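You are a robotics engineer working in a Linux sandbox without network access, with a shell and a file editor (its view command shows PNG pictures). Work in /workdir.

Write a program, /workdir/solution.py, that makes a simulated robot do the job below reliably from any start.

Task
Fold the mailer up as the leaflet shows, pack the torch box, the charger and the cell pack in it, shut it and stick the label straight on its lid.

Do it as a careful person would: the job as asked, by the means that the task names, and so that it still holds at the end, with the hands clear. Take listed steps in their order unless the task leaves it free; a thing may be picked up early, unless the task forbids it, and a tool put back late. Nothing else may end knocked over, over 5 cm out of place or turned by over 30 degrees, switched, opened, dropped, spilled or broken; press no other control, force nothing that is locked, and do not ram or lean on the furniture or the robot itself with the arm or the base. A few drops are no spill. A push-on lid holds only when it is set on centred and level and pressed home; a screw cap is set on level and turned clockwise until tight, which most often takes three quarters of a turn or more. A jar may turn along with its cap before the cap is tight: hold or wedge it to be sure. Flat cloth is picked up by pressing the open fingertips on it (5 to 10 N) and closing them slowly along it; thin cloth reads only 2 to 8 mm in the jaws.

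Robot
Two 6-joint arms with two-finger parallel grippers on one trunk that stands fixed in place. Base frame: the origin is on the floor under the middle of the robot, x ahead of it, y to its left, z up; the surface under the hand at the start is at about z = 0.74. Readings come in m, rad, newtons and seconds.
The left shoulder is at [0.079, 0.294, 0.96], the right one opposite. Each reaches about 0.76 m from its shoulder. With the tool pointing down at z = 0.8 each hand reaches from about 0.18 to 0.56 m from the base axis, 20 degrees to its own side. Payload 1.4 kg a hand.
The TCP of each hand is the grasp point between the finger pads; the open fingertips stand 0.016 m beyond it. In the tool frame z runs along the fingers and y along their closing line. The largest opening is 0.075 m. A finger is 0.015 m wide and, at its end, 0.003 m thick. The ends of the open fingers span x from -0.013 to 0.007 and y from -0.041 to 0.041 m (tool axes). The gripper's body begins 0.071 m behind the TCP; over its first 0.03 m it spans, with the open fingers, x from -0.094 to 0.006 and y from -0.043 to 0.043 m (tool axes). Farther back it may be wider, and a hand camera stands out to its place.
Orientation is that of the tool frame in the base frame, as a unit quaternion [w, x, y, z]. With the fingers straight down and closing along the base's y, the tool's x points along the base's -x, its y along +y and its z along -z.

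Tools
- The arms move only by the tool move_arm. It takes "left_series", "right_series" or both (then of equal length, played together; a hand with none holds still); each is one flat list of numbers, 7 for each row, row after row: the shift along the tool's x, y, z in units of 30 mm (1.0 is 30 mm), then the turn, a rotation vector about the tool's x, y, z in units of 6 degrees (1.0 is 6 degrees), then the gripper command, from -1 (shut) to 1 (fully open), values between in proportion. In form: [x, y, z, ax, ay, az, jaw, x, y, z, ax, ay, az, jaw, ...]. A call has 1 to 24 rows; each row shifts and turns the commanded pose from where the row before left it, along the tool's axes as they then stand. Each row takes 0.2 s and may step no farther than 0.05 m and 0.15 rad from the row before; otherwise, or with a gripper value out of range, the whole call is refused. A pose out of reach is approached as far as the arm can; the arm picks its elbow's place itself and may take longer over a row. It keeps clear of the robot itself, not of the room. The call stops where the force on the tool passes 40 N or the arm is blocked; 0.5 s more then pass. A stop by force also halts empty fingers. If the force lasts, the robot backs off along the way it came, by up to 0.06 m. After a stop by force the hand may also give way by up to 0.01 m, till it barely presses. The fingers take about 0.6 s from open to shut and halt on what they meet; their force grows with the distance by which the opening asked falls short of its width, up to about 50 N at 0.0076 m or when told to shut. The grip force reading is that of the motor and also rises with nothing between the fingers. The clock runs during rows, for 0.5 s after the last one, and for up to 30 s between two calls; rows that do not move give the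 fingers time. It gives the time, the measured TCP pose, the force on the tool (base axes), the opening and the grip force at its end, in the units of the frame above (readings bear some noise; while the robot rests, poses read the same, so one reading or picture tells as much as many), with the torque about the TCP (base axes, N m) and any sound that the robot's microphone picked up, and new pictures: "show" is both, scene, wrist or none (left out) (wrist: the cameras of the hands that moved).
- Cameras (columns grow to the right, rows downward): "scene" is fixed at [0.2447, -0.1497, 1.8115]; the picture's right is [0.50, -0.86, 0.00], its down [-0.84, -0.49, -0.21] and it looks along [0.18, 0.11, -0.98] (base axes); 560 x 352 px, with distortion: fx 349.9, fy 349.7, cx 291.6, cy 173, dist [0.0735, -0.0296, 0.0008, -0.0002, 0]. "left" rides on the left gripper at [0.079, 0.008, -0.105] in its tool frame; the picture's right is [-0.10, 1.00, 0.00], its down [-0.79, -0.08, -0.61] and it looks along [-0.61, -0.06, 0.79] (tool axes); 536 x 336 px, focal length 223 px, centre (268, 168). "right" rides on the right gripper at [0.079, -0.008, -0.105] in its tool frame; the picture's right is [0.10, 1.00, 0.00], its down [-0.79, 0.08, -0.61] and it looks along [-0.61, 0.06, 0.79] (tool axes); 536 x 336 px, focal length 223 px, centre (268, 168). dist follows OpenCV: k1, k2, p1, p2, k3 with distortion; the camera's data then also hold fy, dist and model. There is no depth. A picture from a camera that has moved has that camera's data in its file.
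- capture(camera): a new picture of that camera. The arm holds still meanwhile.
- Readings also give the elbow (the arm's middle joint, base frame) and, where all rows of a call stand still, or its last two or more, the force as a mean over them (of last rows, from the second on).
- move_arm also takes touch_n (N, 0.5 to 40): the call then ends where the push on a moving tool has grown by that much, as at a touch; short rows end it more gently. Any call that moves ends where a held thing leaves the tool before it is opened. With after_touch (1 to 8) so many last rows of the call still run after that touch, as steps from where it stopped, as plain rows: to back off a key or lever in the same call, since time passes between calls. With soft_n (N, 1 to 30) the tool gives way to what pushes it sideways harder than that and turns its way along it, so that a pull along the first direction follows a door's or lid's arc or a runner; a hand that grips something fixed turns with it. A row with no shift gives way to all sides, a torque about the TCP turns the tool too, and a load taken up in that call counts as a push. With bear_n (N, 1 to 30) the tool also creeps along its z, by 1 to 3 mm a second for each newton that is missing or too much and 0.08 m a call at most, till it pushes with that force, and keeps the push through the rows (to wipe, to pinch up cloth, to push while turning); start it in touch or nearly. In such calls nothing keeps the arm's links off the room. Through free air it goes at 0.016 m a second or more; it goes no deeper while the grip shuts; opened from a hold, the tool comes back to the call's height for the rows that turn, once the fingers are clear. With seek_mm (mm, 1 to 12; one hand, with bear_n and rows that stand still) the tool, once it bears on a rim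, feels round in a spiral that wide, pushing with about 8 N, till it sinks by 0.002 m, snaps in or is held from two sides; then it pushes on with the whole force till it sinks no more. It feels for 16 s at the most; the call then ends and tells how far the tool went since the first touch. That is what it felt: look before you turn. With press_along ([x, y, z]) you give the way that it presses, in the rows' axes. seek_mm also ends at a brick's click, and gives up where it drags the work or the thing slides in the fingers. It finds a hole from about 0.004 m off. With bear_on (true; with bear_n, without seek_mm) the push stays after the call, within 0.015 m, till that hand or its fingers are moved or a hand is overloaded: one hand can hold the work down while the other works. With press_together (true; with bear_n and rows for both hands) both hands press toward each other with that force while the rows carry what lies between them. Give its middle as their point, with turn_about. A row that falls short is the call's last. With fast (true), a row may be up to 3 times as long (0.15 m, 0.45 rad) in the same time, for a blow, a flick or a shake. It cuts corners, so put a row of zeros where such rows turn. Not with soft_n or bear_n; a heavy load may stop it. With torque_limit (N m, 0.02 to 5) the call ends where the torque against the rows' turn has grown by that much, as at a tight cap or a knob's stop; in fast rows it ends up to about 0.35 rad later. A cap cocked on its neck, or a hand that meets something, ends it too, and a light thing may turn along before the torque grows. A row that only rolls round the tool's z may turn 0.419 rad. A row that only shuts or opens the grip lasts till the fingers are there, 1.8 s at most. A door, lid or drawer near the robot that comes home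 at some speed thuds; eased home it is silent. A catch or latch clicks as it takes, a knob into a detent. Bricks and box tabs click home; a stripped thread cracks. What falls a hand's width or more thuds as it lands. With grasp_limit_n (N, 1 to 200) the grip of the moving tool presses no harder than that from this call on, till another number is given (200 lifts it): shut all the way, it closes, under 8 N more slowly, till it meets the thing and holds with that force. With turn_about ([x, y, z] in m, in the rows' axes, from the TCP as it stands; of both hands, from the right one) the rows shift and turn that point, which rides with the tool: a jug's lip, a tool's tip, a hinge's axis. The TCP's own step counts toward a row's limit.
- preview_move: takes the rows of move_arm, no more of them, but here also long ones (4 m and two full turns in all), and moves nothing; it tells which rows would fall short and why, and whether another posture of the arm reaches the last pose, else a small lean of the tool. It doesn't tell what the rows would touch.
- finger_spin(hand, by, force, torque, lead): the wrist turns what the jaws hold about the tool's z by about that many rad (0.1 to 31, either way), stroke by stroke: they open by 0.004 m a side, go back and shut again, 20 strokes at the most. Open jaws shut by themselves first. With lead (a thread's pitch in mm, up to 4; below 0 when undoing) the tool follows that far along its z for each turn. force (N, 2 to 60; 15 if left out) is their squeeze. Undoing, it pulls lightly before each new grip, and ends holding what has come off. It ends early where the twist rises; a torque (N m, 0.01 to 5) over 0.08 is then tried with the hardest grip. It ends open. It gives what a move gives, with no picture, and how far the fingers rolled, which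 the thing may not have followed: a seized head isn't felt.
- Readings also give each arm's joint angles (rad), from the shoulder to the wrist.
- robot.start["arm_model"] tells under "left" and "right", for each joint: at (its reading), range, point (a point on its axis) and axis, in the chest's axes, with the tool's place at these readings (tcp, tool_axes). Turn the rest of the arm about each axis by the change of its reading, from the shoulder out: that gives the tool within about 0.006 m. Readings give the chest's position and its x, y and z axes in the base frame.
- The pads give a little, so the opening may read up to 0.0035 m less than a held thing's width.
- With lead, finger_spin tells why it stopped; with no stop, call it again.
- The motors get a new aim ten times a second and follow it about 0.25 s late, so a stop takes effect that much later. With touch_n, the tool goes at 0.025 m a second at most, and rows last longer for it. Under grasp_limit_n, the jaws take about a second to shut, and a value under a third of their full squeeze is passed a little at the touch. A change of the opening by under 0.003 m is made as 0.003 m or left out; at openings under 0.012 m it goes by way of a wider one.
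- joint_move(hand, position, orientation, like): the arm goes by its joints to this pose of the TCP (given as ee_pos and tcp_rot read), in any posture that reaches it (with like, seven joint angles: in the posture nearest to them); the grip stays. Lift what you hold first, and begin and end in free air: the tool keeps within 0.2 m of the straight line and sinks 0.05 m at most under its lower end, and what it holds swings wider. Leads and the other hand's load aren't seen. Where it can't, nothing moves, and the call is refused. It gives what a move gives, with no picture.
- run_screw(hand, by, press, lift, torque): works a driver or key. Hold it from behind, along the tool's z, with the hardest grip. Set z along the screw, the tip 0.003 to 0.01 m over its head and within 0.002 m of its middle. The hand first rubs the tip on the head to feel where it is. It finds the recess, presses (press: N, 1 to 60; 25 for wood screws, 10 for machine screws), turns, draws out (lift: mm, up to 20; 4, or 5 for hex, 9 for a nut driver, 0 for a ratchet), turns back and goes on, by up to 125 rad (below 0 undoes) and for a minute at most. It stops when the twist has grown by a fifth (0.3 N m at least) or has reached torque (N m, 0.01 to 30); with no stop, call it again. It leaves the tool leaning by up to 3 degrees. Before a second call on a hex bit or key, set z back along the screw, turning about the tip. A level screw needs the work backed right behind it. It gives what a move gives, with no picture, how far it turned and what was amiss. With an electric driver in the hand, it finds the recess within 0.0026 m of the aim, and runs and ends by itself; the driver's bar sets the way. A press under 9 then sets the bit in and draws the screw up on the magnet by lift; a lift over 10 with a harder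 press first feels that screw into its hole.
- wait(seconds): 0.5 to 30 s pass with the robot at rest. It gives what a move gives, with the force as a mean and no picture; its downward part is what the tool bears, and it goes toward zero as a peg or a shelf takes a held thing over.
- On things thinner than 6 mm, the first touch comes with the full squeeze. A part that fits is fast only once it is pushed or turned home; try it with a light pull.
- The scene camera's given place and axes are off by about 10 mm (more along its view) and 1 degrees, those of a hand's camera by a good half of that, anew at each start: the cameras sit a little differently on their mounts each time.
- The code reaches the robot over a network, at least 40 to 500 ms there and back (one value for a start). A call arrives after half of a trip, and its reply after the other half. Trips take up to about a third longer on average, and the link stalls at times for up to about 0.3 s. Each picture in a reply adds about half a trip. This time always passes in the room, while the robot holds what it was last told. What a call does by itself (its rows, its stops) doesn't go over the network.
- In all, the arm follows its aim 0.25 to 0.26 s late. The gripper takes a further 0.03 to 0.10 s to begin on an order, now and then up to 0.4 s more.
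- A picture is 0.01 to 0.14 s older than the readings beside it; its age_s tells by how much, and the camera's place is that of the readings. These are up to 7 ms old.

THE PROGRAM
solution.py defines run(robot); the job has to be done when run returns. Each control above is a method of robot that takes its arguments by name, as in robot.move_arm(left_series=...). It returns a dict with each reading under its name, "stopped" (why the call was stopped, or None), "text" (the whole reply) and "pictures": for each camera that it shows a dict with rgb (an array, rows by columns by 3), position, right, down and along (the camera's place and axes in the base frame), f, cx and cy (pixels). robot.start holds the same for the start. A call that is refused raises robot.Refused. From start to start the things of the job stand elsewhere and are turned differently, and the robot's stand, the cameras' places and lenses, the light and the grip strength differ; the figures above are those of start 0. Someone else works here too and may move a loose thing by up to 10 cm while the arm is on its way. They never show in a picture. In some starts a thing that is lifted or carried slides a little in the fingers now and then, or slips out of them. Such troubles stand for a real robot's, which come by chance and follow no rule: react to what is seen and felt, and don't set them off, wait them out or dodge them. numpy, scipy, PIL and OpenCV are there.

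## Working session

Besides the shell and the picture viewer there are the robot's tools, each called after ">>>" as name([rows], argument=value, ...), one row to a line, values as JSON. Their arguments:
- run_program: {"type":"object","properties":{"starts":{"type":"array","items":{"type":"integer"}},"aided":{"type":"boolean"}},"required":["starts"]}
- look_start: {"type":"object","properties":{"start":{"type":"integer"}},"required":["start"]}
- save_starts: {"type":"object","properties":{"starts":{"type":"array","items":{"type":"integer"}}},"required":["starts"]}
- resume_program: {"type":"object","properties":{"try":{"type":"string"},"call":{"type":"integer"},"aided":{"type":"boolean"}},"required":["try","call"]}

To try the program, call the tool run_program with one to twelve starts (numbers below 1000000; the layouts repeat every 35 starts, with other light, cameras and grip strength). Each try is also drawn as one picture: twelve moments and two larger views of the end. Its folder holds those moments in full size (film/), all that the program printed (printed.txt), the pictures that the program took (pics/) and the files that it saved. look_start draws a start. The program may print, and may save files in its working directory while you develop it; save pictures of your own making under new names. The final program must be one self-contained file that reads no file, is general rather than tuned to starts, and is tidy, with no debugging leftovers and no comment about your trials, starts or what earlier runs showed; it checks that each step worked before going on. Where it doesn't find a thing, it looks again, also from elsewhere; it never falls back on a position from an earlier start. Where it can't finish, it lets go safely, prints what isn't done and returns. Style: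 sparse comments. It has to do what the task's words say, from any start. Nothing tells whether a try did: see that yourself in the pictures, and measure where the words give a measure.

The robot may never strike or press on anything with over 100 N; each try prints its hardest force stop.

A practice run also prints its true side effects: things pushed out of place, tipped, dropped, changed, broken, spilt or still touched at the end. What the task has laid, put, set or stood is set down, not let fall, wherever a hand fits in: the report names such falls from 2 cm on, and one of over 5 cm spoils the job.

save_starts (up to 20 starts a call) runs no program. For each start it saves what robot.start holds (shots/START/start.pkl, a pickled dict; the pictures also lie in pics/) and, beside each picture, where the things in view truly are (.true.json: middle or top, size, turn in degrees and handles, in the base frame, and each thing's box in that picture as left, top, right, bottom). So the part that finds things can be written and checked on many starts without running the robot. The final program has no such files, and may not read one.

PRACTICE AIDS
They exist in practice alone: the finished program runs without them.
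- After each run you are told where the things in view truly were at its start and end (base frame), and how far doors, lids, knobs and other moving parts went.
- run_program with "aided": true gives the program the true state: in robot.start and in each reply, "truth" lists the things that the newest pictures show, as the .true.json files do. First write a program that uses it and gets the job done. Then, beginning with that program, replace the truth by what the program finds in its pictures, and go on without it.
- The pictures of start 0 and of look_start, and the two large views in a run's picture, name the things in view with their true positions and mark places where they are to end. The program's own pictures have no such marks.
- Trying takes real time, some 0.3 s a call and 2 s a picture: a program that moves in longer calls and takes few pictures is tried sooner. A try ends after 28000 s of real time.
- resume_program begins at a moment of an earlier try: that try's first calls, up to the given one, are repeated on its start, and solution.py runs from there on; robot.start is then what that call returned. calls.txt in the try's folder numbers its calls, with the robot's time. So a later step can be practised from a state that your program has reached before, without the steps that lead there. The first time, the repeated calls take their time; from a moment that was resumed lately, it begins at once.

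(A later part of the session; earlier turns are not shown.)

```bash
cd /workdir && cat card.py world.py eyes.py
```

```text
# The mailer: panel -> (parent, hinge point, way out from the hinge, outline), flat, in mm; u is right, v toward the lid.
def box(u0, u1, v0, v1):
    return [(u0, v0), (u1, v0), (u1, v1), (u0, v1)]


def blank():
    panels = {'floor': (None, (0, 61.5), (0, -1), box(-98.3, 98.3, -61.5, 61.5)),
              'F': ('floor', (0, -61.5), (0, -1), box(-95, 95, -123.5, -61.5)),
              'B': ('floor', (0, 61.5), (0, 1), box(-95, 95, 61.5, 124.2)),
              'lid': ('B', (0, 124.2), (0, 1), box(-87, 87, 124.2, 244)),
              'tuck': ('lid', (0, 244), (0, 1), [(82, 244), (82, 283), (76, 295), (64, 302),
                                                 (-64, 302), (-76, 295), (-82, 283), (-82, 244)])}
    ear = vec([95, 65], [148, 65], [151, 68], [151, 107], [127, 120.5], [95, 123])
    wing = vec([87, 127], [100, 131], [112, 140], [125, 156], [140, 179], [140, 221], [87, 239])
    for s, n in ((-1, 'L'), (1, 'R')):
        for name, parent, outline in ((n + 'o', 'floor', box(98.3, 161.4, -62.5, 62.5)),
                                      (n + 't', n + 'o', box(161.4, 168.1, -60, 60)),
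                                      (n + 'i', n + 't', [(168.1, -59), (228.5, -56.5), (228.5, 56.5), (168.1, 59)]),
                                      (f'e{n}B', 'B', ear), (f'e{n}F', 'F', ear * [1, -1]), ('w' + n, 'lid', wing)):
            outline = np.array(outline, float)
            panels[name] = (parent, (s * outline[0, 0], 0), (s, 0), outline * [s, 1])
    return {k: (p, vec(*h, 1.5) / 1000, np.cross(vec(*d, 0), EZ), np.c_[o, np.full(len(o), 1.5)] / 1000)
            for k, (p, h, d, o) in panels.items()}


PANELS = blank()
NAMES = list(PANELS)


def fold(angles):
    """Each panel's motion from the flat blank, for hinge angles in degrees."""
    out = {None: np.eye(4)}
    for name, (parent, point, axis, _) in PANELS.items():
        out[name] = out[parent] @ about(point, axis * rad(angles.get(name, 0)))
    del out[None]
    return out


def frames(M, angles):
    return M @ np.array(list(fold(angles).values()))


CORNERS = np.array([o[np.linspace(0, len(o) - 0.01, 8).astype(int)] for *_, o in PANELS.values()])
OUTLINES = CORNERS[..., :2]


def card_gap(balls, M, angles):
    """The room between each ball and each panel."""
    back = np.linalg.inv(frames(M, angles))
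    p = np.einsum('kij,...j->...ki', back[:, :3, :3], balls[..., :3]) + back[:, :3, 3]
    edge = np.roll(OUTLINES, -1, 1) - OUTLINES
    d = p[..., None, :2] - OUTLINES
    along = np.clip((d * edge).sum(-1) / ((edge * edge).sum(-1) + 1e-12), 0, 1)
    side = edge[..., 0] * d[..., 1] - edge[..., 1] * d[..., 0]
    outside = (side > 0).any(-1) & (side < 0).any(-1)
    beside = norm(d - along[..., None] * edge, axis=-1).min(-1) * outside
    return np.hypot(beside, p[..., 2] - 0.0015) - 0.0015 - balls[..., 3:]


def block_gap(balls, P, size):
    """The room between each ball and a block that stands at P."""
    p = np.abs(apply(inv(P), balls[..., :3]) - EZ * size[2] / 2) - np.array(size) / 2
    return norm(np.maximum(p, 0), axis=-1) + np.minimum(p[..., :2].max(-1), 0) * (p[..., 2] < 0) - balls[..., 3]


SIZE = {'torch box': (0.04, 0.072, 0.026), 'charger': (0.032, 0.08, 0.022), 'cell pack': (0.036, 0.052, 0.024),
        'feeder': (0.12, 0.142, 0.078), 'leaflet': (0.4, 2, 0.3)}
ITEMS = ('torch box', 'charger', 'cell pack')


def aside(hand, z=0.95):
    return frame([0.31, 0.36 * SIDE[hand], z], DOWN)


class Room(Rig):
    """Knows where things are, and leads the arms round them."""

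    def __init__(self, robot):
        super().__init__(robot)
        self.M, self.angle, self.things, self.level, self.wall = None, {}, {}, TABLE + 0.085, -0.5
        self.load = {h: np.zeros((0, 4)) for h in HANDS}

    def arm(self, hand, T, jaw):
        return np.vstack([placed(T, self.load[hand]), body(hand, T, jaw)])

    def room(self, hand, poses, jaw):
        """For each pose, the least room between the arm and anything else."""
        balls = np.array([self.arm(hand, T, jaw) for T in poses])
        mate = OTHER[hand]
        gaps = [gap(balls, self.arm(mate, self.pose(mate), self.jaw[mate])), *((balls[..., 1:3] - balls[..., 3:]).min(1) - [self.wall, self.level]).T]
        if self.M is not None:
            gaps.append(card_gap(balls[:, :-3], self.M, self.angle).min(axis=(1, 2)))
        gaps += [block_gap(balls, P, SIZE[name]).min(-1) for name, P in self.things.items()]
        return np.min(gaps, axis=0)

    def route(self, hand, goal, jaw, margin):
        """By how much the best way to the goal misses the margin, and its poses."""
        start = self.cmd[hand]
        ends = self.room(hand, [start, goal], jaw)
        slack = min(0.004, self.reach(hand, goal), self.reach(hand, start))

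        def lay(stops):
            q = [ik(hand, T)[0] for T in stops]
            path = []
            for a, b, T in zip(q, q[1:], stops[1:]):
                n = int(np.abs(b - a).max() / 0.09) + 1
                path += [fk(hand, a + (b - a) * i / n) for i in range(1, n)] + [T]
            return path

        def shortfall(path):
            away = np.array([[spread(T, E) for T in path] for E in (start, goal)])
            need = np.minimum(margin, (ends[:, None] + 0.2 * away).min(0) - 0.003)
            return max(0, (need - self.room(hand, path, jaw)).max(), 3 * (slack - min(self.reach(hand, T) for T in path)))

        def steps_off(E, room):
            lifts = [vec(-x, y * SIDE[hand], z) for x in (0, 0.05) for y in (0, 0.08, 0.16) for z in (0, 0.05, 0.11)][1:]
            offers = [frame(d) @ E for d in lifts] + [E @ frame(-EZ * 0.07)]
            return [[]] + [[T] for T in offers if self.reach(hand, T) > 0.005 and self.room(hand, [T], jaw)[0] > min(margin, room + 0.008)]

        direct = lay([start, goal])
        best = (shortfall(direct), direct)
        if best[0] > 0:
            leave, come = steps_off(start, ends[0]), steps_off(goal, ends[1])
            between = [[], [aside(hand, 0.88)], [aside(hand, 0.96)]]
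            ways = [[start, *a, *m, *b, goal] for a in leave for b in come for m in between]
            q = {id(T): ik(hand, T)[0] for way in leave + come + between + [[start, goal]] for T in way}
            ways.sort(key=lambda way: sum(norm((q[id(a)] - q[id(b)]) * [2, 2, 2, 1, 1, 0.5]) for a, b in zip(way, way[1:])))
            for way in ways[1:10] + ways[10::max(1, len(ways) // 50)]:
                path = lay(way)
                best = min(best, (shortfall(path), path), key=lambda b: b[0])
                if best[0] == 0:
                    break
        return best

    def travel(self, hand, goal, jaw=None, exact=True):
        """Through free air to the goal; there the command is matched to the pose again."""
        jaw = self.jaw[hand] if jaw is None else jaw
        for margin in (0.025, 0.05):
            miss, path = self.route(hand, goal, max(jaw, self.jaw[hand]), margin)
            if miss > 0.002: self.say('ROUTE', hand, miss)  #d
            reply = self.go(hand, [(T, jaw) for T in path], step=0.04, turn=0.14, rest=1)
            if not reply['stopped'] or 'held' in reply['stopped']:
                break
        else:
            raise Stuck(f'the {hand} arm cannot get through')
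        if exact and spread(self.pose(hand), goal) > 0.002:
            self.cmd[hand] = self.pose(hand)
            self.go(hand, goal, step=0.01, rest=1)


CAMERAS = ('scene', 'left', 'right')
FLAW_MEAN = vec(*[0] * 9, 0.009, -0.011, 0, *[0] * 6)
FLAW_DOUBT = vec(*[0.03] * 6, *[0.003] * 3, *[0.008] * 3, *[0.007] * 3, *[0.012] * 3)
LABEL_OFFSET = 0.0235
PLAN_STEP = 0.004
PLAN = np.mgrid[0.05:1.0:PLAN_STEP, -0.7:0.75:PLAN_STEP].transpose(1, 2, 0)


def untwist(T):
    return np.r_[T[:3, 3], rotvec(T[:3, :3])]


class Eyes(Room):
    """Calibrates the arms and cameras on the flat blank, and finds things."""

    def __init__(self, robot):
        super().__init__(robot)
        self.cast = {c: colour_cast(self.picture(c)) for c in CAMERAS}
        self.mount = {h: inv(self.reading(h)) @ pose_of(self.picture(h)) for h in HANDS}
        self.tweak = {c: np.zeros(6) for c in CAMERAS}
        self.bare, self.foot, self.mirages, self.doubted = np.zeros(PLAN.shape[:2], bool), 0.7, [], None

    def picture(self, camera):
        if camera not in self.pictures:
            self.pictures[camera] = self.robot.capture(camera=camera)['pictures'][camera]
        return self.pictures[camera]

    def eye(self, camera, given):
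        """Where a camera truly is."""
        if camera in HANDS:
            given = self.truly(camera, given @ inv(self.mount[camera])) @ self.mount[camera]
        return given @ twist(self.tweak[camera])

    def shot(self, camera):
        arms = []
        for h in HANDS:
            balls = body(h, self.pose(h), self.width(h))
            upper = [[*(shoulder(h) + s * (balls[-1, :3] - shoulder(h))), 0.045] for s in np.linspace(0, 1, 6)]
            arms += [*balls[:2 * len(FINGER_BALLS)]] if h == camera else [*balls, *upper]
        picture = self.picture(camera)
        return Shot(picture, self.eye(camera, pose_of(picture)), self.cast[camera], arms)

    def plan_view(self, shot, image, outside=0):
        """A picture laid out on the table's grid."""
        X = np.dstack([PLAN, np.full(PLAN.shape[:2], TABLE)])
        return shot.sample(image, np.where(apply(inv(shot.T), X)[..., 2:] > 0.02, shot.project(X), -9), outside)

    def find_blank(self):
        """Searches the whole table for the flat blank."""
        shot = self.shot('scene')
        votes = self.plan_view(shot, 2 * shot.card - 1 + shot.hidden)
        offers = []
        for yaw in rad(np.arange(0, 360, 5)):
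            mask = np.zeros((161, 161), np.float32)
            for outline in OUTLINES:
                cv2.fillConvexPoly(mask, np.int32(np.round(outline @ rot(EZ * yaw)[1::-1, :2].T / PLAN_STEP + 80)), 1)
            _, score, _, (j, i) = cv2.minMaxLoc(cv2.filter2D(votes, -1, mask, borderType=cv2.BORDER_CONSTANT))
            offers.append((score / mask.sum(), *PLAN[i, j], yaw))
        score, *place = max(offers)
        fit = Fit([shot], flat(*place), {}, np.r_[0.003, 0.003, 0.02, np.zeros(len(NAMES) + 6)]).solve()
        self.say('blank', score, fit.found, fit.quality)  #d
        if score < 0.3:
            raise Stuck('the flat mailer is not in view')
        self.M, self.angle = fit.mailer()

    def find_leaflet(self):
        shot = self.shot('scene')
        light = self.plan_view(shot, shot.light * (1 - shot.arms))
        level = np.median(light[(light > 0) & (np.abs(PLAN - [0.55, 0.1]) < [0.12, 0.5]).all(-1)])
        bright = np.uint8((light > 1.3 * level) & (np.abs(PLAN - [0.72, 0.08]) < [0.15, 0.45]).all(-1))
        bright = cv2.morphologyEx(cv2.morphologyEx(bright, cv2.MORPH_OPEN, np.ones((2, 2))), cv2.MORPH_CLOSE, np.ones((5, 5)))
        n, labels, stats, _ = cv2.connectedComponentsWithStats(bright)
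        boards = [k for k in range(1, n) if stats[k, cv2.CC_STAT_WIDTH] * PLAN_STEP > 0.25]
        if boards:
            board = labels == max(boards, key=lambda k: stats[k, cv2.CC_STAT_AREA])
            self.foot = np.percentile(PLAN[board.argmax(0)[board.any(0)], 0, 0], 25)
        self.things['leaflet'] = flat(self.foot + SIZE['leaflet'][0] / 2, 0, 0)

    def tour(self, hand, seed, count=12):
        """Poses that show the blank to a hand's camera and differ in all joints."""
        rng = np.random.default_rng(seed)
        corners, offers = apply(self.M, CORNERS.reshape(-1, 3)), []
        for _ in range(20000):
            place = rng.uniform([0.27, -0.15, 0.85], [0.52, 0.45, 0.98]) * [1, SIDE[hand], 1]
            T = frame(place, ori(-SIDE[hand] * rng.uniform(-40, 110), rng.uniform(-10, 55), rng.uniform(-60, 60)))
            eye = T @ self.mount[hand]
            c = apply(inv(eye), corners)
            if (eye[0, 3] > 0.22 and (np.abs(c[:, :2]) < c[:, 2:] * [1.1, 0.7]).all(1).mean() > 0.5
                    and self.reach(hand, T) > 0.035 and self.room(hand, [T], 0.075)[0] > 0.02):
                offers.append((ik(hand, T)[0] * [2, 2, 2, 1, 1, 0.7], T))
                if len(offers) == 150:
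                    break
        chosen = offers[:1]
        while len(chosen) < min(count, len(offers)):
            chosen.append(max(offers, key=lambda a: min(norm(a[0] - b[0]) for b in chosen)))
        q = chosen[0][0]
        while chosen:
            q, T = chosen.pop(int(np.argmin([norm(a[0] - q) for a in chosen])))
            yield T

    def sight(self, hand, T):
        """Measures where a hand's camera is, against the blank."""
        self.travel(hand, T, 0.075, exact=False)
        shot = self.shot(hand)
        fit = Fit([shot], self.M, {}, np.r_[np.zeros(Fit.SIZE), [0.02] * 3, [0.06] * 3]).solve()
        self.say('sight', fit.found, fit.quality, quiet=True)  #d
        if fit.quality < 0.68 or fit.found < 50:
            return []
        scatter = np.linalg.inv(fit.H[-6:, -6:] + 100 * np.eye(6)) + np.diag([0.0008 ** 2] * 3 + [0.003 ** 2] * 3)
        return [(hand, pose_of(self.picture(hand)), shot.T @ twist(fit.x[-6:]), np.linalg.cholesky(np.linalg.inv(scatter)).T)]

    def calibrate(self):
        views = []
        for seed in range(5):
            for hand in HANDS:
                if sum(view[0] == hand for view in views) < 9:
                    for T in self.tour(hand, seed):
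                        views += self.sight(hand, T)
                    self.travel(hand, aside(hand), exact=False)
                    before = self.M
                    self.find_blank()
                    if spread(before, self.M) > 0.003:
                        views = []
                    else:
                        self.M = before
            if all(sum(view[0] == hand for view in views) >= 9 for hand in HANDS):
                break
        else:
            raise Stuck('the hand cameras do not see the blank well enough')

        def misfit(z):
            for hand, part in zip(HANDS, z[3:].reshape(2, 18)):
                flaws = FLAW_MEAN * np.where(np.arange(18) == 9, SIDE[hand], 1) + FLAW_DOUBT * part
                self.flaws[hand], self.tweak[hand] = flaws[:12], flaws[12:]
            D = self.M @ flat(*z[:3] * 0.03, 0) @ inv(self.M)
            return np.concatenate([W @ untwist(inv(D @ T) @ self.eye(hand, given)) for hand, given, T, W in views] + [z])
        z = least_squares(misfit, least_squares(misfit, np.zeros(39), max_nfev=3).x, loss='soft_l1', f_scale=2, ftol=1e-3).x
        residual = misfit(z)
        self.say('calibrated', len(views), residual[:-39].std(), *[deg(self.flaws[h][:6]) for h in HANDS])  #d
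        self.M = self.M @ flat(*z[:3] * 0.03, 0)
        self.cmd = {h: self.pose(h) for h in HANDS}
        self.tweak['scene'] = Fit([self.shot('scene')], self.M, {}, np.r_[np.zeros(Fit.SIZE), [0.01] * 3, [0.017] * 3]).solve().x[-6:]

    def note_table(self):
        """Adds what the scene picture shows of the bare table."""
        shot = self.shot('scene')
        light, hue = self.plan_view(shot, shot.soft.mean(2) * (1 - shot.arms)), self.plan_view(shot, shot.hue)
        level = np.median(light[(light > 0) & (np.abs(PLAN - [0.5, 0]) < [0.15, 0.45]).all(-1)])
        shade = np.log(np.maximum(light, 1) / level)
        even = cv2.morphologyEx(shade, cv2.MORPH_GRADIENT, np.ones((3, 3))) < 0.16
        self.bare |= even & (np.abs(shade) < 0.4) & (np.abs(hue) < 0.16) | (self.plan_view(shot, shot.card) > 0.5)

    def spot(self, name, cameras):
        """Where the pictures of this moment show a thing, if they do."""
        offers = []
        for camera in cameras:
            shot = self.shot(camera)
            for misfit, P in sightings(shot, 'label', TABLE + 0.075) if name == 'feeder' else sightings(shot, name, TABLE):
                if name == 'feeder':
                    P = flat(*P[:2, 3], heading(P) % (np.pi / 2) - np.pi / 2 * (1 + (heading(P) % (np.pi / 2) > np.pi / 4))) @ frame(EY * LABEL_OFFSET)
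                middle = vec([*P[:2, 3], TABLE + 0.01, 0])
                others = [block_gap(middle, self.things[k], SIZE[k])[0] for k in ('leaflet', 'feeder') if k in self.things and k != name]
                others += [norm(P[:2, 3] - p) - 0.04 for k, p in self.mirages if k == name]
                away = min(norm(P[:2, 3] - self.things[name][:2, 3]), 0.3) if name in self.things else 0
                if misfit < 0.0028 and min(others + [1]) > 0:
                    offers.append((misfit + 0.01 * away + 0.002 * norm(shot.T[:3, 3] - P[:3, 3]), P))
        return min(offers, key=lambda o: o[0])[1] if offers else None

    def find(self, name):
        """Looks for a thing, from other places too if need be."""
        side = 1 if name in ('torch box', 'charger') else -1
        if name in self.things:
            side = np.sign(self.things[name][1, 3])
        views = [(y, turn) for way in (side, -side) for y, turn in way * vec([0.36, 0], [0.12, 30], [0.4, -40], [0.02, -20])]
        for y, turn in [(0, 0)] + views:
            hand = 'left' if y > 0 else 'right'
            if y and not len(self.load[hand]):
                self.travel(hand, frame([0.33, y, 0.96], ori(turn, 10)), 0.075, exact=False)
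            P = self.spot(name, ('scene', hand) if y else CAMERAS)
            if P is not None:
                self.say('found', name, P, self.off(name, P))  #d
                self.things[name] = P
                self.wall = min(self.wall, P[1, 3] - 0.11)
                return P
            self.record('miss', CAMERAS, name=name)  #d
        raise Stuck(f'the {name} is nowhere to be seen')

    def survey(self):
        for hand in HANDS:
            self.travel(hand, aside(hand), exact=False)
        self.find_blank()
        self.find_leaflet()
        if not self.recall():  #d
            self.calibrate()  #D
        gauge(self)  #d
        self.find_leaflet()
        self.note_table()
        self.travel('left', frame([0.22, 0.54, 0.98], ori(50)), exact=False)
        self.travel('right', frame([0.33, -0.05, 0.96], ori(30)), exact=False)
        self.note_table()
        self.record('survey', CAMERAS)  #d
        for name in ('feeder',) + ITEMS:
            self.find(name)
        self.level = TABLE + 0.005

    def look(self, cameras=CAMERAS, shift=6, **expected):
        """Fits the mailer to new pictures. It may have shifted by some mm; for hinges, give (angle, doubt) in degrees."""
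        shots = [self.shot(camera) for camera in cameras]
        self.angle.update({name: angle for name, (angle, _) in expected.items()})
        hinges = [rad(expected[name][1] if name in expected else 3 * (abs(self.angle[name]) > 3)) for name in NAMES]
        eyes = [[0.0005] * 3 + [0.001] * 3 if shot.far else [0.0015] * 3 + [0.006] * 3 for shot in shots]
        self.record('look', cameras, shift=shift, expected=expected)  #d
        fit = Fit(shots, self.M, self.angle, np.r_[vec(1, 1, 7) * shift / 1000, hinges, np.ravel(eyes)]).solve()
        self.M, self.angle = fit.mailer()
        self.judge(fit)  #d
        return fit
```

```bash
cd /workdir && cat hands.py sites.py
```

```text
FLIP_U, FLIP_Y = np.diag([-1., 1, 1]), np.diag([1., -1, 1])
NOTHING = np.zeros((0, 4))


def raised(T, height):
    return frame(EZ * height) @ T


def grasps(leans, sides=(0,), backs=(90, -90)):
    """The tool's frames on an item that it takes."""
    turns = [ori(back, lean, side) for side in sides for lean in leans for back in backs]
    return [frame(vec(0, 0, 0.005) - R @ TIP + R[:, 0] * [1, 1, 0] * 0.004, R) for R in turns]


def span(name, G):
    return SIZE[name][int(abs(G[1, 1]) > 0.7)]


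class Hands(Eyes):
    """Moves that are told in the mailer's frame, and the handling of the items."""

    def pushing(self, hand, T, force, point=TIP):
        """The command that pushes from T with `force`, or with as much of it as is within reach."""
        for share in (1, 0.9, 0.8, 0.7, 0.6, 0.4):
            command = forcing(hand, T, share * force, point)
            if self.reach(hand, command) > 0.002:
                break
        return command

    def at(self, hand, u, v, z, turn, finger=0, push=(0, 0, 0), point=None):
        """Command for a fingertip at (u, v, z) mm that pushes with `push`; given for the left hand, mirrored for the right."""
        p, R, tip, push = vec(u, v, z) / 1000, ori(*turn), TIP + EY * finger / 1000, vec(*push)
        if hand == 'right':
            p, R, tip, push = FLIP_U @ p, FLIP_U @ R @ FLIP_Y, FLIP_Y @ tip, FLIP_U @ push
        T = self.M @ frame(p - R @ tip, R)
        return self.pushing(hand, T, self.M[:3, :3] @ push, tip if point is None else point) if push.any() else T

    def tip(self, hand, finger=0):
        return apply(inv(self.M) @ self.pose(hand), TIP + EY * finger / 1000 * SIDE[hand]) * 1000 * [SIDE[hand], 1, 1]

    def settle(self, hand, T, tries=2):
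        """Corrects the command until the measured pose is T."""
        for _ in range(tries):
            if spread(self.pose(hand), T) > 0.0025:
                self.go(hand, self.cmd[hand] @ inv(self.pose(hand)) @ T, step=0.01)

    def fits(self, hand, poses, jaw, skip=None):
        """The least margin of some poses, to the arm's reach and to the things on the table."""
        reach = min(self.reach(hand, T) for T in poses)
        if reach < 0:
            return reach
        balls = np.vstack([body(hand, T, jaw) for T in poses])
        gaps = [block_gap(balls, P, SIZE[name]).min() for name, P in self.things.items() if name != skip]
        return min(reach, (balls[:, 1] - balls[:, 3]).min() - self.wall, *gaps)

    def best_grasp(self, name, places, offers, hands=HANDS):
        """The margin, hand and grasp that suit an item at all these places."""
        best = (-9, None, None)
        for k, G in enumerate(offers):
            for hand in hands:
                margin = min(self.fits(hand, [raised(P @ G, h) for P in places for h in (0, 0.04)], span(name, G) + 0.025, name), 0.025)
                margin *= 1 - 0.006 * k - max(0, -places[0][1, 3] * SIDE[hand])
                best = max(best, (margin, hand, G), key=lambda b: b[0])
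        return best

    def hover(self, hand, name, T, jaw):
        """Goes to just short of T and looks at the item from there; true if it still lies where it was seen."""
        before = self.things[name]
        self.travel(hand, raised(T @ frame(-EZ * 0.05), 0.02), jaw)
        self.record('hover', [hand], name=name)  #d
        P = self.spot(name, [hand])
        P = self.spot(name, ['scene']) if P is None else P
        if P is None:
            self.mirages = self.mirages[-2:] + [(name, before[:2, 3])] * (self.doubted == name)
            self.doubted = name
            self.travel(hand, aside(hand), exact=False)
            self.find(name)
            return False
        self.doubted = None
        self.things[name] = P if P[:3, 0] @ before[:3, 0] > 0 else P @ flat(0, 0, np.pi, 0)
        self.say('hover', name, P, self.off(name, P))  #d
        return spread(self.things[name], before) < 0.04

    def pick(self, hand, name, G):
        """Takes an item; gives the tool's frame on it, or None."""
        size = SIZE[name]
        if not self.hover(hand, name, self.things[name] @ G, span(name, G) + 0.028):
            return None
        P = self.things[name]
        self.go(hand, [raised(P @ G, 0.035), raised(P @ G, 0.012)], step=0.015)
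        self.settle(hand, raised(P @ G, 0.012), 1)
        self.go(hand, raised(self.cmd[hand], -0.013), step=0.006, rest=1)
        self.go(hand, (self.cmd[hand], 0), rest=6, grasp_limit_n=12)
        self.say('pick', name, apply(inv(P) @ self.pose(hand), TIP) * 1000, self.width(hand))  #d
        if not self.holds(hand, span(name, G)):
            self.go(hand, [(self.cmd[hand], 0.075)] * 3 + [raised(self.cmd[hand], 0.06)])
            return None
        held = inv(P) @ self.pose(hand)
        tip, across = apply(held, TIP), np.round(G[:3, 1])
        held = frame(-across * (tip @ across)) @ about(tip, np.cross(held[:3, 1], across)) @ held
        del self.things[name]
        self.load[hand] = placed(inv(held), vec(*[[0, y * (size[1] - size[0]) / 2, size[2] / 2, size[0] / 2] for y in (-1, 0, 1)]))
        return held

    def holds(self, hand, width):
        return -0.008 < self.width(hand) - width < 0.004

    def release(self, hand, name, P, rise):
        self.go(hand, (self.cmd[hand], max(self.width(hand), SIZE[name][0]) + 0.01), rest=3)
        self.load[hand], self.things[name] = NOTHING, P
        self.go(hand, raised(self.cmd[hand], rise), step=0.02)

    def drag(self, name):
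        """Draws an item that is out of reach toward the robot with a fingertip."""
        P = self.things[name]
        hand = 'left' if P[1, 3] > 0 else 'right'
        inward = unit((shoulder(hand) - P[:3, 3]) * [1, 1, 0])
        offers = [ori(deg(np.arctan2(-inward[1], -inward[0])), lean) for lean in (20, 30, 40, 50, 60)]

        def on(R, way=0, z=0):
            return frame(self.things[name][:3, 3] + inward * (way + 0.005) + EZ * (SIZE[name][2] + z) - R @ TIP, R)
        R = max(offers, key=lambda R: min(self.fits(hand, [on(R), on(R, 0, 0.04)], 0, name), 0.025))
        way = np.clip(norm((shoulder(hand) - P[:3, 3])[:2]) - 0.44, 0.05, 0.15)
        if self.hover(hand, name, on(R), 0.06):
            self.go(hand, [(on(R, 0, 0.03), 0), on(R, 0, 0.012)], step=0.012)
            self.go(hand, [on(R)] + [forcing(hand, on(R, s), -EZ * 4 + inward * 2 * (s > 0), TIP) for s in (0, way)], step=0.008)
            self.go(hand, raised(self.pose(hand), 0.06), step=0.015)
            self.things[name] = frame(inward * way) @ self.things[name]

    def parking(self, name, keep_out):
        """The nearest free place from which an item can be packed; None if it lies at such a place."""
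        P, size = self.things[name], vec(*SIZE[name])
        bare = self.bare.copy()
        for item in ITEMS:
            if item in self.things:
                bare |= block_gap(np.dstack([PLAN, np.full(PLAN.shape, [TABLE, 0.02])]), self.things[item], SIZE[item]) < 0
        bare = cv2.morphologyEx(np.uint8(bare), cv2.MORPH_CLOSE, np.ones((3, 3)))
        space = cv2.distanceTransform(bare, cv2.DIST_L2, 3) * PLAN_STEP
        offers = [(0, P)]
        for x, y in PLAN[::4, ::4][space[::4, ::4] > 0.055]:
            if max(self.foot - 0.46, 0.27) < x < 0.6 and self.wall + 0.1 < y < 0.62 and y * P[1, 3] > 0:
                away = np.arctan2(y - 0.3 * np.sign(y), x - 0.06) - np.pi / 2
                offers += [(0.05 + norm([x, y] - P[:2, 3]) + 0.05 * abs(turn), flat(x, y, away + turn)) for turn in (0, -0.6, 0.6)]
        others = np.vstack([keep_out] + [placed(Q, vec(*[[0, y, 0.02, 0.035] for y in (-0.025, 0.025)]))
                                         for item, Q in self.things.items() if item in ITEMS and item != name])
        best = (-1, P)
        for _, Q in sorted(offers, key=lambda o: o[0]):
            near = others[norm(others[:, :2] - Q[:2, 3], axis=1) < 0.15]
            margin = min([*block_gap(near, Q, size), 0.02])
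            if margin > best[0]:
                margin = min(margin, self.best_grasp(name, [Q], grasps([35, 30]), ['left' if Q[1, 3] > 0 else 'right'])[0])
                best = max(best, (margin + 0.011 * (Q is P), Q), key=lambda b: b[0])
            if best[0] > 0.0175:
                break
        self.say('parking', name, best[0], best[1])  #d
        return None if best[1] is P else best[1]

    def park(self, name, keep_out):
        """Sets an item where it is out of the way and well to take."""
        for _ in range(8):
            Q = self.parking(name, keep_out)
            if Q is None:
                return
            P, offers = self.things[name], grasps((20, 35, 5, -10, 50), (0, 10, -10), (90, -90, 0, 180)[:4 if SIZE[name][1] < 0.06 else 2])
            margin, hand, G, Q = max(((*self.best_grasp(name, [P, end], offers), end) for end in (Q, Q @ flat(0, 0, np.pi, 0))), key=lambda b: b[0])
            self.say('grasp', hand, margin)  #d
            if margin < 0.004 and norm((P[:3, 3] - shoulder('left' if P[1, 3] > 0 else 'right'))[:2]) > 0.48:
                self.drag(name)
            else:
                held = self.pick(hand, name, G)
                if held is not None:
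                    self.go(hand, raised(self.cmd[hand], 0.035), step=0.015)
                    self.travel(hand, raised(Q @ held, 0.035))
                    self.go(hand, raised(Q @ held, -0.002), step=0.007, rest=1)
                    self.release(hand, name, Q, 0.05)
            self.travel(hand, aside(hand), exact=False)
            self.find(name)
        raise Stuck(f'the {name} could not be set aside')


L, R = HANDS
WALLS = {'F': 90, 'B': 68}
HOLD_FRONT, HOLD_SIDE = [(-38, -61, 28, (0, 28, 0)), (-38, -75, 90, (0, 28, 0))], [(-95, -8, 25, (90, 32, 0))]
AT_EARS = [(-193, 86, 11, (70, 15, -48)), (-128, -80, 42, (0, 32, 10)), (-128, -80, 92, (0, 32, 10)), (-185, 113, 100, (90, 20, -55))]
AT_SIDE = [(-153, -84, -65, (86, 25, 11)), (-250, -8, 0, (90, 25, -22)), (-261, -8, 8, (90, 25, -40)), (-190, -8, 22, (90, 25, -62))]
AT_WINGS = [(-86, -21, 91, (91, 78, -1)), (-154, 66, 198, (5, 30, -3)), (-37, 0, 90, (90, 35, 0))]
# Each stage: where the mailer would best lie, its hinges, and the left and right hands' most telling poses.
STAGES = {
    'flat': ((0.38, 0.05), {}, [(-175, 92, 53, (90, -8, -42)), (-190, 92, 10, (90, -8, -42)), (-50, -77, 32, (0, 10, 28)),
                                (-59, -41, 57, (90, 0, -68)), (-30, 160, 190, (90, 42, 0)), (-175, 196, 10, (90, 20, -55))],
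             [(-63, -78, -47, (0, -6, 30)), (-25, 25, 30, (90, 22, -15))]),
    'right ears': ((0.39, 0.05), WALLS, [(-50, -61, 36, (0, 10, 0)), (-50, -56, 36, (0, 10, -10))], AT_EARS),
    'left ears': ((0.39, 0.03), WALLS, AT_EARS, HOLD_FRONT),
    'left side': ((0.45, 0.05), WALLS, AT_SIDE, HOLD_FRONT),
    'right side': ((0.45, 0.08), {**WALLS, 'B': 90, 'Lo': 90, 'Lt': 90, 'Li': 90}, HOLD_SIDE, AT_SIDE),
    'packing': ((0.41, 0.02), {**WALLS, 'B': 90, **{s + p: 90 for s in 'LR' for p in 'oti'}},
                AT_WINGS + [(13, -2, 270, (0, 18, 18))], AT_WINGS + [(-45, 100, 35, (90, 4, -38)), (-10, -62, 120, (0, 10, 68))])}


def card_balls(M, angles):
    """Small balls all over the card."""
    out = []
    for T, corners in zip(frames(M, angles), CORNERS):
        low, high = corners.min(0), corners.max(0)
        us, vs = (np.linspace(low[k], high[k], int((high[k] - low[k]) / 0.025) + 2) for k in (0, 1))
        out.append(apply(T, [[u, v, 0] for u in us for v in vs]))
    return np.pad(np.vstack(out), ((0, 0), (0, 1)))


def least(cost, starts, steps):
    runs = [minimize(cost, x, method='Nelder-Mead', options=dict(initial_simplex=np.vstack([x, x + np.diag(steps)]), maxfev=90)) for x in starts]
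    return min(runs, key=lambda run: run.fun).x


class Sites(Hands):
    """Plans where the mailer lies at each stage, and gets it there."""

    def crowding(self, card, arms=NOTHING):
        """How badly the card and the arms come up against what cannot be moved."""
        balls = np.vstack([card, arms])
        gaps = [block_gap(balls, self.things['feeder'], SIZE['feeder']).min() - 0.01, self.foot - (balls[:, 0] + balls[:, 3]).max() + 0.008,
                card[:, 0].min() - 0.16, (balls[:, 1] - balls[:, 3]).min() - self.wall]
        return sum(max(0, 0.02 - g) + 15 * max(0, 0.01 - g) for g in gaps)

    def site(self, stage):
        """The best place for a stage, and the balls that the card and the arms fill there."""
        home, angles, *specs = STAGES[stage]
        poses = [(hand, inv(self.M) @ self.at(hand, *spec)) for hand, some in zip(HANDS, specs) for spec in some]
        card = card_balls(np.eye(4), angles)

        def filled(M):
            return placed(M, card), np.vstack([body(hand, M @ T, 0.05) for hand, T in poses])

        def cost(p):
            M = flat(*p)
            reach = np.array([self.reach(hand, M @ T) for hand, T in poses])
            strain = np.maximum(0.022 - reach, 0).sum() + 5 * np.maximum(0.004 - reach, 0).sum()
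            return strain + self.crowding(*filled(M)) + 0.4 * (((p - [*home, -np.pi / 2]) * [1.5, 1, 0.3]) ** 2).sum()
        grid = [vec(home[0] + x, y, rad(yaw)) for x in (0, -0.03) for y in np.arange(-0.06, 0.3, 0.04) for yaw in (-90, -80)]
        p = least(cost, sorted(grid, key=cost)[:2], [0.015, 0.02, -0.08])
        self.say('site', stage, flat(*p), cost(p), min(self.reach(hand, flat(*p) @ T) for hand, T in poses), self.crowding(*filled(flat(*p))))  #d
        return flat(*p), np.vstack(filled(flat(*p)))

    def strokes(self, goal):
        """The flat blank's places on its way to the goal."""
        turn = wrap(heading(goal) - heading(self.M))
        count, card, way = int(abs(turn) / 0.7) + 1, card_balls(np.eye(4), {}), [self.M]
        for k in range(1, count):
            def place(p):
                return flat(*p, heading(self.M) + turn * k / count) @ frame(-EY * 0.06)

            def cost(p):
                swept = [place(p), blend(way[-1], place(p), 0.5), blend(place(p), goal, 0.5 if k == count - 1 else 0)]
                return sum(self.crowding(placed(M, card)) for M in swept) + 0.4 * norm(p - [0.44, 0.06]) ** 2
            way.append(place(least(cost, [apply(way[-1], EY * 0.06)[:2]], [0.02, 0.03])))
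        return way[1:] + [goal]

    def plan(self):
        """Chooses the sites and clears the items out of them."""
        self.sites, keep_out = {}, []
        for stage in STAGES:
            self.sites[stage], balls = self.site(stage)
            keep_out.append(balls)
        way = [self.M] + self.strokes(self.sites['flat'])
        keep_out += [card_balls(blend(A, B, s), {}) for A, B in zip(way, way[1:]) for s in (0.25, 0.5, 0.75, 1)]
        self.keep_out = np.vstack(keep_out)
        for name in sorted(ITEMS, key=lambda name: self.things[name][0, 3]):
            self.park(name, self.keep_out[self.keep_out[:, 2] - self.keep_out[:, 3] < TABLE + 0.05])

    def slide(self, goal):
        """Slides the flat blank toward the goal, with a fingertip of each hand."""
        end = self.strokes(goal)[0]
        half = blend(self.M, end, 0.5)
        spots = {h: EY * (0.04 - 0.03 * half[0, 1]) + half[1, :3] * 0.085 * SIDE[h] for h in HANDS}

        def on(hand, M, z, turn):
            return frame(apply(M, spots[hand] + EZ * z) - turn @ TIP, turn)
        turns = {h: max((ori(-20 * SIDE[h], lean) for lean in (10, 20, 30, 40)),
                        key=lambda turn: min(0.03, *(self.reach(h, on(h, M, 0.02, turn)) for M in (self.M, end)))) for h in HANDS}
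        before = self.M
        for h in HANDS:
            self.travel(h, on(h, self.M, 0.06, turns[h]), 0)
        if not self.unmoved(before):
            return
        self.move(**{h: on(h, self.M, 0.015, turns[h]) for h in HANDS}, step=0.02)
        self.move(**{h: on(h, self.M, -0.002, turns[h]) for h in HANDS}, step=0.005)
        self.move(**{h: [self.pushing(h, on(h, blend(self.M, end, s), 0.001, turns[h]), -EZ * 5) for s in np.linspace(0, 1, 5)] for h in HANDS}, step=0.01, rest=1)
        for _ in range(2):
            self.move(**{h: frame((apply(end, spots[h]) - apply(self.pose(h), TIP)) * [1, 1, 0]) @ self.cmd[h] for h in HANDS}, step=0.005, rest=1)
        self.move(**{h: [raised(self.pose(h), z) for z in (0.003, 0.09)] for h in HANDS}, step=0.02)
        self.M = end
        if self.look(shift=12).quality < 0.6:
            self.refind()
        self.say('slid', end)  #d

    def refind(self):
        for hand in HANDS:
            self.travel(hand, aside(hand), exact=False)
        self.find_blank()

    def unmoved(self, before):
        """Whether the mailer still lies where the hands were sent to."""
        if self.look().quality < 0.5:
            self.refind()
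            return False
        return spread(before, self.M) < 0.015
```

```bash
cd /workdir && cat job.py
```

```text
class Job(Sites):
    def land(self, hand, u, v, turn, finger=0):
        self.go(hand, self.at(hand, u, v, 16, turn, finger), step=0.02)
        self.go(hand, self.at(hand, u, v, -8, turn, finger), step=0.005, rest=1)
        return self.tip(hand, finger)[2]

    def pin(self, hand, u, v, turn, force=20):
        self.land(hand, u, v, turn)
        self.go(hand, self.pushing(hand, self.pose(hand), -EZ * force), step=0.012)
        self.say('pin', hand)  #d

    def unpin(self, hand, rise=0.04):
        self.go(hand, [raised(self.pose(hand), 0.003), raised(self.pose(hand), rise)], step=0.02)

    def lift_ear(self):
        """Drags the left back ear up by its edge."""
        turn, finger, v = (90, 15, -12), 35, 85
        at = lambda u, z: self.at(L, u, v, z, turn, finger)
        z = self.land(L, -165, v, turn, finger)
        self.go(L, [at(-165, z - 3), at(-121, z - 3)], step=0.008)
        self.go(L, [at(-117, z + 20), at(-105, z + 45)])
        self.go(L, at(-175, z + 45), step=0.02)
        self.look(['scene', L], 3, eLB=(15, 10), B=(0, 2))
        self.say('ear', L, z)  #d

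    def raise_back(self):
        """Turns the back wall up a little by its ear."""
        pin = (-25, 25, (90, 22, -15))
        self.travel(R, self.at(R, *pin[:2], 50, pin[2]), 0)
        self.travel(L, self.at(L, -165, 85, 50, (90, 15, -12), 35), 0.07)
        self.look()
        self.pin(R, *pin)
        self.until('lift an ear', lambda: self.angle['eLB'] > 12, self.lift_ear)
        turn, finger, v = (90, -8, -42), 20, 92
        self.go(L, (self.at(L, -190, v, 40, turn, finger), 0.04))
        z = self.land(L, -172, v, turn, finger)
        self.go(L, [self.at(L, u, v, z + 1, turn, finger) for u in (-165, -116)], step=0.008)
        G = self.at(L, -104, v, z + 12, turn)
        self.go(L, (G, 0), step=0.004, rest=3, grasp_limit_n=30)
        self.say('grip', L, z)  #d
        swing = lambda a: self.M @ fold({'B': a})['B'] @ inv(self.M) @ G
        self.go(L, [swing(a) for a in (15, 30, 45, 60, 45, 25)], step=0.008, turn=0.08)
        self.go(L, [(swing(25), 0.02), swing(25), swing(25) @ frame(-EZ * 0.07)], step=0.015)
        self.unpin(R)
        self.look(B=(20, 8), eLB=(15, 10))
        self.say('raised')  #d

    def fold_back(self):
        """Gets a finger under the lid and lays the back wall over as far as it goes."""
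        pin = (0, -7, 42)
        self.travel(R, self.at(R, -50, -42, 50, pin), 0)
        self.travel(L, self.at(L, -190, 170, 70, (90, 20, -55)), 0)
        self.pin(R, -50, -42, pin)
        self.go(L, [self.at(L, u, 196, z, (90, 20, -55)) for u, z in ((-175, 20), (-160, 5), (-80, 5))], step=0.01)
        self.say('in', L)  #d

        def arc(a, force=0):
            s, c, r = np.sin(rad(a)), np.cos(rad(a)), np.interp(a, [60, 130], [135, 115])
            turn = (90, np.interp(a, [0, 60], [20, 0]), np.interp(a, [25, 60], [-55, -70]))
            return self.at(L, np.interp(a, [0, 60], [-80, -58]), 61.5 + r * c, r * s + 3, turn, 0, (0, -force * s, force * c))
        self.go(L, [arc(a) for a in (10, 20, 30, 45, 60, 75, 90, 105, 120)], step=0.02)
        self.say(120, L)  #d
        self.go(L, [arc(135, 2), arc(146, 4)], step=0.015, rest=1)
        self.say(146, L)  #d
        self.go(L, [arc(a) for a in (130, 110, 90, 70, 55)] + [self.at(L, -190, 130, 130, (90, 15, -55))], step=0.025)
        self.unpin(R)
        self.look(shift=10, B=(68, 8), lid=(0, 4), tuck=(0, 5), eLB=(8, 8), eRB=(0, 4), wL=(0, 5))
        self.say('back')  #d

    def fold_front(self):
        """Tips the mailer on its back, takes the front wall and brings it down upright."""
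        B = self.angle['B']

        def lid(a, before=5, u=-20):
            s, c = np.sin(rad(a)), np.cos(rad(a))
            return self.at(L, u, 61.5 + 140 * c - before * s, 140 * s + before * c, (90, 42, 0))

        def hold(tilt, bend, r=34):
            p = apply(fold({'floor': tilt, 'F': bend})['F'], [0, -0.0615 - r / 1000, 0.0015]) * 1000
            return self.at(L, -50, *p[1:], (0, 10, 90 - tilt - bend))
        self.travel(R, aside(R), exact=False)
        self.travel(L, lid(B, 70, -40), 0)
        self.go(L, lid(B, 15))
        self.go(L, [lid(a) for a in (B - 15, B - 30, 22)], step=0.012)
        self.go(L, [self.at(L, -30, 160, 190, (90, 42, 0)), self.at(L, -220, 100, 230, (70, 30, 0))], step=0.04)
        self.look(shift=10, floor=(B - 6, 8), B=(B - 6, 8))
        self.say('over')  #d
        t = self.angle['floor']
        self.travel(L, hold(t, 0, 100), 0.075)
        self.go(L, hold(t, 0), step=0.025)
        self.go(L, (hold(t, 0), 0), rest=4, grasp_limit_n=30)
        self.say('grip', L)  #d
        way, start = [], self.M
        for s in (0.2, 0.4, 0.6, 0.8, 1):
            self.M = blend(start, self.sites['right ears'], s)
            way.append(hold(t * (1 - s), s * t))
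        self.go(L, way + [hold(0, 90), hold(0, 100), hold(0, 90)], step=0.02)
        self.say('down', L)  #d
        self.settle(L, hold(0, 90))
        self.grip = L, inv(self.M) @ hold(0, 90)
        self.follow()
        self.angle['floor'] = 0
        self.look(shift=8, F=(90, 3), B=(B, 8), floor=(0, 2))
        self.regrip()

    def regrip(self):
        self.grip = self.grip[0], inv(self.M) @ self.pose(self.grip[0])

    def follow(self):
        """The held mailer is where the hand has got to."""
        hand, T = self.grip
        T = self.M @ T
        D = self.pose(hand) @ inv(T)
        self.M = frame((apply(D, T[:3, 3]) - T[:3, 3]) * [1, 1, 0]) @ about(T[:3, 3], EZ * rotvec(D[:3, :3])[2]) @ self.M

    def carry(self, goal):
        """Slides the held mailer to `goal`."""
        hand, T = self.grip
        self.go(hand, [raised(blend(self.M, goal, s) @ T, 0.002) for s in (0.25, 0.5, 0.75, 1)], step=0.02)
        self.settle(hand, goal @ T)
        self.follow()

    def hold_front(self, hand):
        at = lambda v, z: self.at(hand, -38, v, z, (0, 28, 0))
        v = -61.5 - 20 * np.cos(rad(self.angle['F']))
        self.travel(hand, at(v - 4, 90), 0.075)
        self.go(hand, at(v, 28), step=0.02)
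        self.go(hand, (at(-61.5, 28), 0), step=0.003, rest=8, grasp_limit_n=30)
        self.say('hold', hand)  #d
        T = at(-61.5, self.tip(hand)[2] + 1)
        self.go(hand, T)
        self.settle(hand, T)
        self.grip = hand, inv(self.M) @ T
        self.follow()
        self.look(shift=5, F=(90, 3))
        self.regrip()

    def hold_side(self, hand, z=25):
        at = lambda z: self.at(hand, -95, -8, z, (90, 32, 0))
        self.travel(hand, at(95), 0.04)
        self.go(hand, at(z), step=0.02)
        self.go(hand, (at(z), 0), rest=6, grasp_limit_n=30)
        self.say('hold', hand)  #d
        self.grip = hand, inv(self.M) @ self.pose(hand)

    def let_go(self, hand, jaw=0.05):
        T = self.pose(hand)
        self.go(hand, [(T, jaw), T, T, raised(T, 0.075)], step=0.025)

    def ear_way(self, hand, wall, psi, rho=38):
        s = 1 if wall == 'B' else -1
        p = apply(fold(self.angle)[wall], vec(-95 - rho * np.cos(rad(psi)), s * (61.5 + (20 if s > 0 else 30)), 1.5 + rho * np.sin(rad(psi))) / 1000) * 1000
        if s > 0:
            turn = [np.interp(psi, [20, 90, 130], c) for c in ((70, 45, 20), (15, 40, 42), (-48, -15, 15))]
        else:
            turn = (0, 32, np.interp(psi, [0, 90], [10, 0]))
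        return self.at(hand, *p, turn)

    def fold_ears(self, hand):
        n = hand[0].upper()
        way = lambda *a: self.ear_way(hand, *a)
        self.travel(hand, raised(way('F', -30), 0.06), 0)
        self.go(hand, [way('F', a) for a in (-30, 0, 30, 60, 90, 115, 140, 165, 190)], step=0.012)
        self.say('F', hand)  #d
        self.go(hand, [way('F', 150), raised(way('F', 130), 0.05)], step=0.015)
        self.go(hand, self.at(hand, -180, 0, 90, (40, 25, -25)))
        self.follow()
        self.look(['scene', hand], 3, **{f'e{n}F': (88, 12)})
        self.say('F off')  #d
        self.go(hand, [way('B', -10, 100), way('B', -30)])
        self.go(hand, [way('B', a) for a in (0, 20, 40, 60, 80, 100, 120, 135, 150, 165, 185)], step=0.012)
        self.say('B', hand)  #d
        self.go(hand, [way('B', 160), way('B', 130), way('B', 130) @ frame(-EZ * 0.08)], step=0.015)
        self.follow()
        self.look(CAMERAS, 3, B=(self.angle['B'] - 5, 10), **{f'e{n}B': (88, 12)})
        self.say('B off')  #d

    def nudge_back(self, hand):
        """Pushes the back wall upright again, from behind the lid."""
        arc = lambda a, u=-65: self.at(hand, u, 61.5 + 110 * np.cos(rad(a)), 110 * np.sin(rad(a)) + 3, (90, 20, -55))
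        clear, a = self.at(hand, -200, 60, 110, (70, 25, -40)), self.angle['B'] - 15
        self.go(hand, [clear, arc(a, -175), arc(a)])
        self.go(hand, [arc(a + 25), arc(95)], step=0.015)
        self.go(hand, [arc(62), arc(62, -185), clear])
        self.follow()
        self.look(['scene', hand], 3, B=(68, 8))
        self.say('nudged')  #d

    def roll_side(self, hand):
        n = hand[0].upper()
        low, v = (90, 25, -22), -8
        self.travel(hand, self.at(hand, -250, v, 60, low), 0)
        self.look(['scene', hand], 3)
        z = self.land(hand, -248, v, low)
        self.go(hand, [self.at(hand, -248, v, z - 3, low), self.at(hand, -213, v, z - 3, low)], step=0.008)
        self.go(hand, [self.at(hand, u, v, z + h, low) for u, h in ((-207, 15), (-185, 35), (-160, 52), (-135, 58))], step=0.025)
        self.say('lift', hand)  #d

        def up(a, r=70, force=3):
            s, c = np.sin(rad(a)), np.cos(rad(a))
            return self.at(hand, -101 - r * c, v, r * s + 2, (90, 25, np.interp(a, [10, 90], [-40, -62])), 0, (force * s, 0, force * c))
        self.go(hand, [self.at(hand, -210, v, 80, low), self.at(hand, -265, v, 50, low)])
        self.follow()
        self.look(['scene', hand], 3, **{n + 'o': (15, 10), n + 't': (3, 3), n + 'i': (20, 15)})
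        self.say('out', hand)  #d
        self.go(hand, up(6, 160, 0), step=0.02)
        self.go(hand, [up(2, 150, 0), up(3, 73, 0)], step=0.012)
        self.say('in', hand)  #d
        self.go(hand, [up(a) for a in (15, 30, 45)], step=0.015)
        self.follow()
        self.go(hand, [up(65, 74), up(90, 74)], step=0.015)
        self.say('up', hand)  #d

        def roll(lean, jaw, z, force=4, u=-100):
            return self.at(hand, u, v, z, (90, 25 + 7 * (1 - lean / 65), -lean), jaw / 2, (force, 0, -3 * (lean < 60))), jaw / 1000
        self.go(hand, [up(45, 105, 0), roll(62, 70, 36, 0, -190)], rest=1)
        self.follow()
        self.look(['scene', hand], 3, **{n + 'o': (50, 12), n + 't': (5, 5), n + 'i': (self.angle[n + 'i'], 15)})
        self.say('back', hand)  #d
        for way in ([(62, 70, 36, 0, -135), (62, 70, 38)], [(45, 62, 40)], [(25, 55, 40)], [(10, 48, 35), (0, 36, 28, 2)]):
            self.go(hand, [roll(*a) for a in way], step=0.012)
            self.say(way[-1][0], hand)  #d
        for _ in range(12):
            if self.tip(hand)[2] < 38:
                break
            self.wait(8)
            self.say('wait', hand)  #d
        self.follow()
        T = self.at(hand, -95, v, 22, (90, 32, 0))
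        for _ in range(6):
            self.go(hand, (T, 0), step=0.005, rest=6, grasp_limit_n=15)
            self.say('pinch', hand)  #d
            if self.width(hand) < 0.0105 and not self.last['stopped']:
                break

    def lock(self, hand):
        """Pinches the rolled wall and presses its tabs home with the palm."""
        n = hand[0].upper()
        at = lambda z, force=0: self.at(hand, -95, 30, z, (90, 50, 0), 0, (0, 0, -force), PALM)
        clicks = self.clicks
        self.go(hand, (at(22), 0), step=0.006, rest=4, grasp_limit_n=10)
        self.say('lean', hand)  #d
        for _ in range(4):
            if self.width(hand) < 0.0105:
                break
            self.go(hand, (at(22), 0), rest=6, grasp_limit_n=25)
            self.say('pinch', hand)  #d
        for force in (8, 18, 26, 30, 33, 36):
            self.go(hand, (at(14, force), 0), step=0.01, rest=5, grasp_limit_n=10)
            self.say('palm', force, hand)  #d
            if self.clicks > clicks + 1 or self.last['stopped']:
                break
        self.go(hand, [at(20), (at(20), 0.04), at(20), raised(at(20), 0.07)], step=0.02)
        self.follow()
        self.look(B=(88, 5), F=(89, 3), **{n + 'o': (90, 8), n + 't': (82, 8), n + 'i': (98, 12), f'e{n}F': (90, 2), f'e{n}B': (90, 2)})
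        self.say('locked', self.clicks - clicks)  #d
        return self.clicks > clicks

    def until(self, what, done, step, tries=4):
        for _ in range(tries):
            if done():
                return
            step()
        if not done():
            raise Stuck('could not ' + what)

    def erect(self):
        self.until('line up the blank', lambda: spread(self.M, self.sites['flat']) < 0.009, lambda: self.slide(self.sites['flat']), 12)
        self.mark('placed')  #d
        self.until('raise the back wall', lambda: self.angle['B'] > 13, self.raise_back, 2)
        self.until('fold the back wall', lambda: self.angle['B'] > 55, self.fold_back, 2)
        self.mark('back')  #d
        self.fold_front()
        self.mark('front')  #d
        self.fold_ears(R)
        self.carry(self.sites['left ears'])
        self.let_go(L)
        self.travel(L, aside(L), exact=False)
        self.look(F=(58, 10))
        self.hold_front(R)
        self.fold_ears(L)
        self.nudge_back(L)
        self.mark('ears')  #d
        self.carry(self.sites['left side'])
        self.roll_side(L)
        self.lock(L)
        self.mark('left')  #d
        self.hold_side(L)
        self.let_go(R)
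        self.travel(R, aside(R), exact=False)
        self.carry(self.sites['right side'])
        self.roll_side(R)
        self.lock(R)
        self.mark('right')  #d
```

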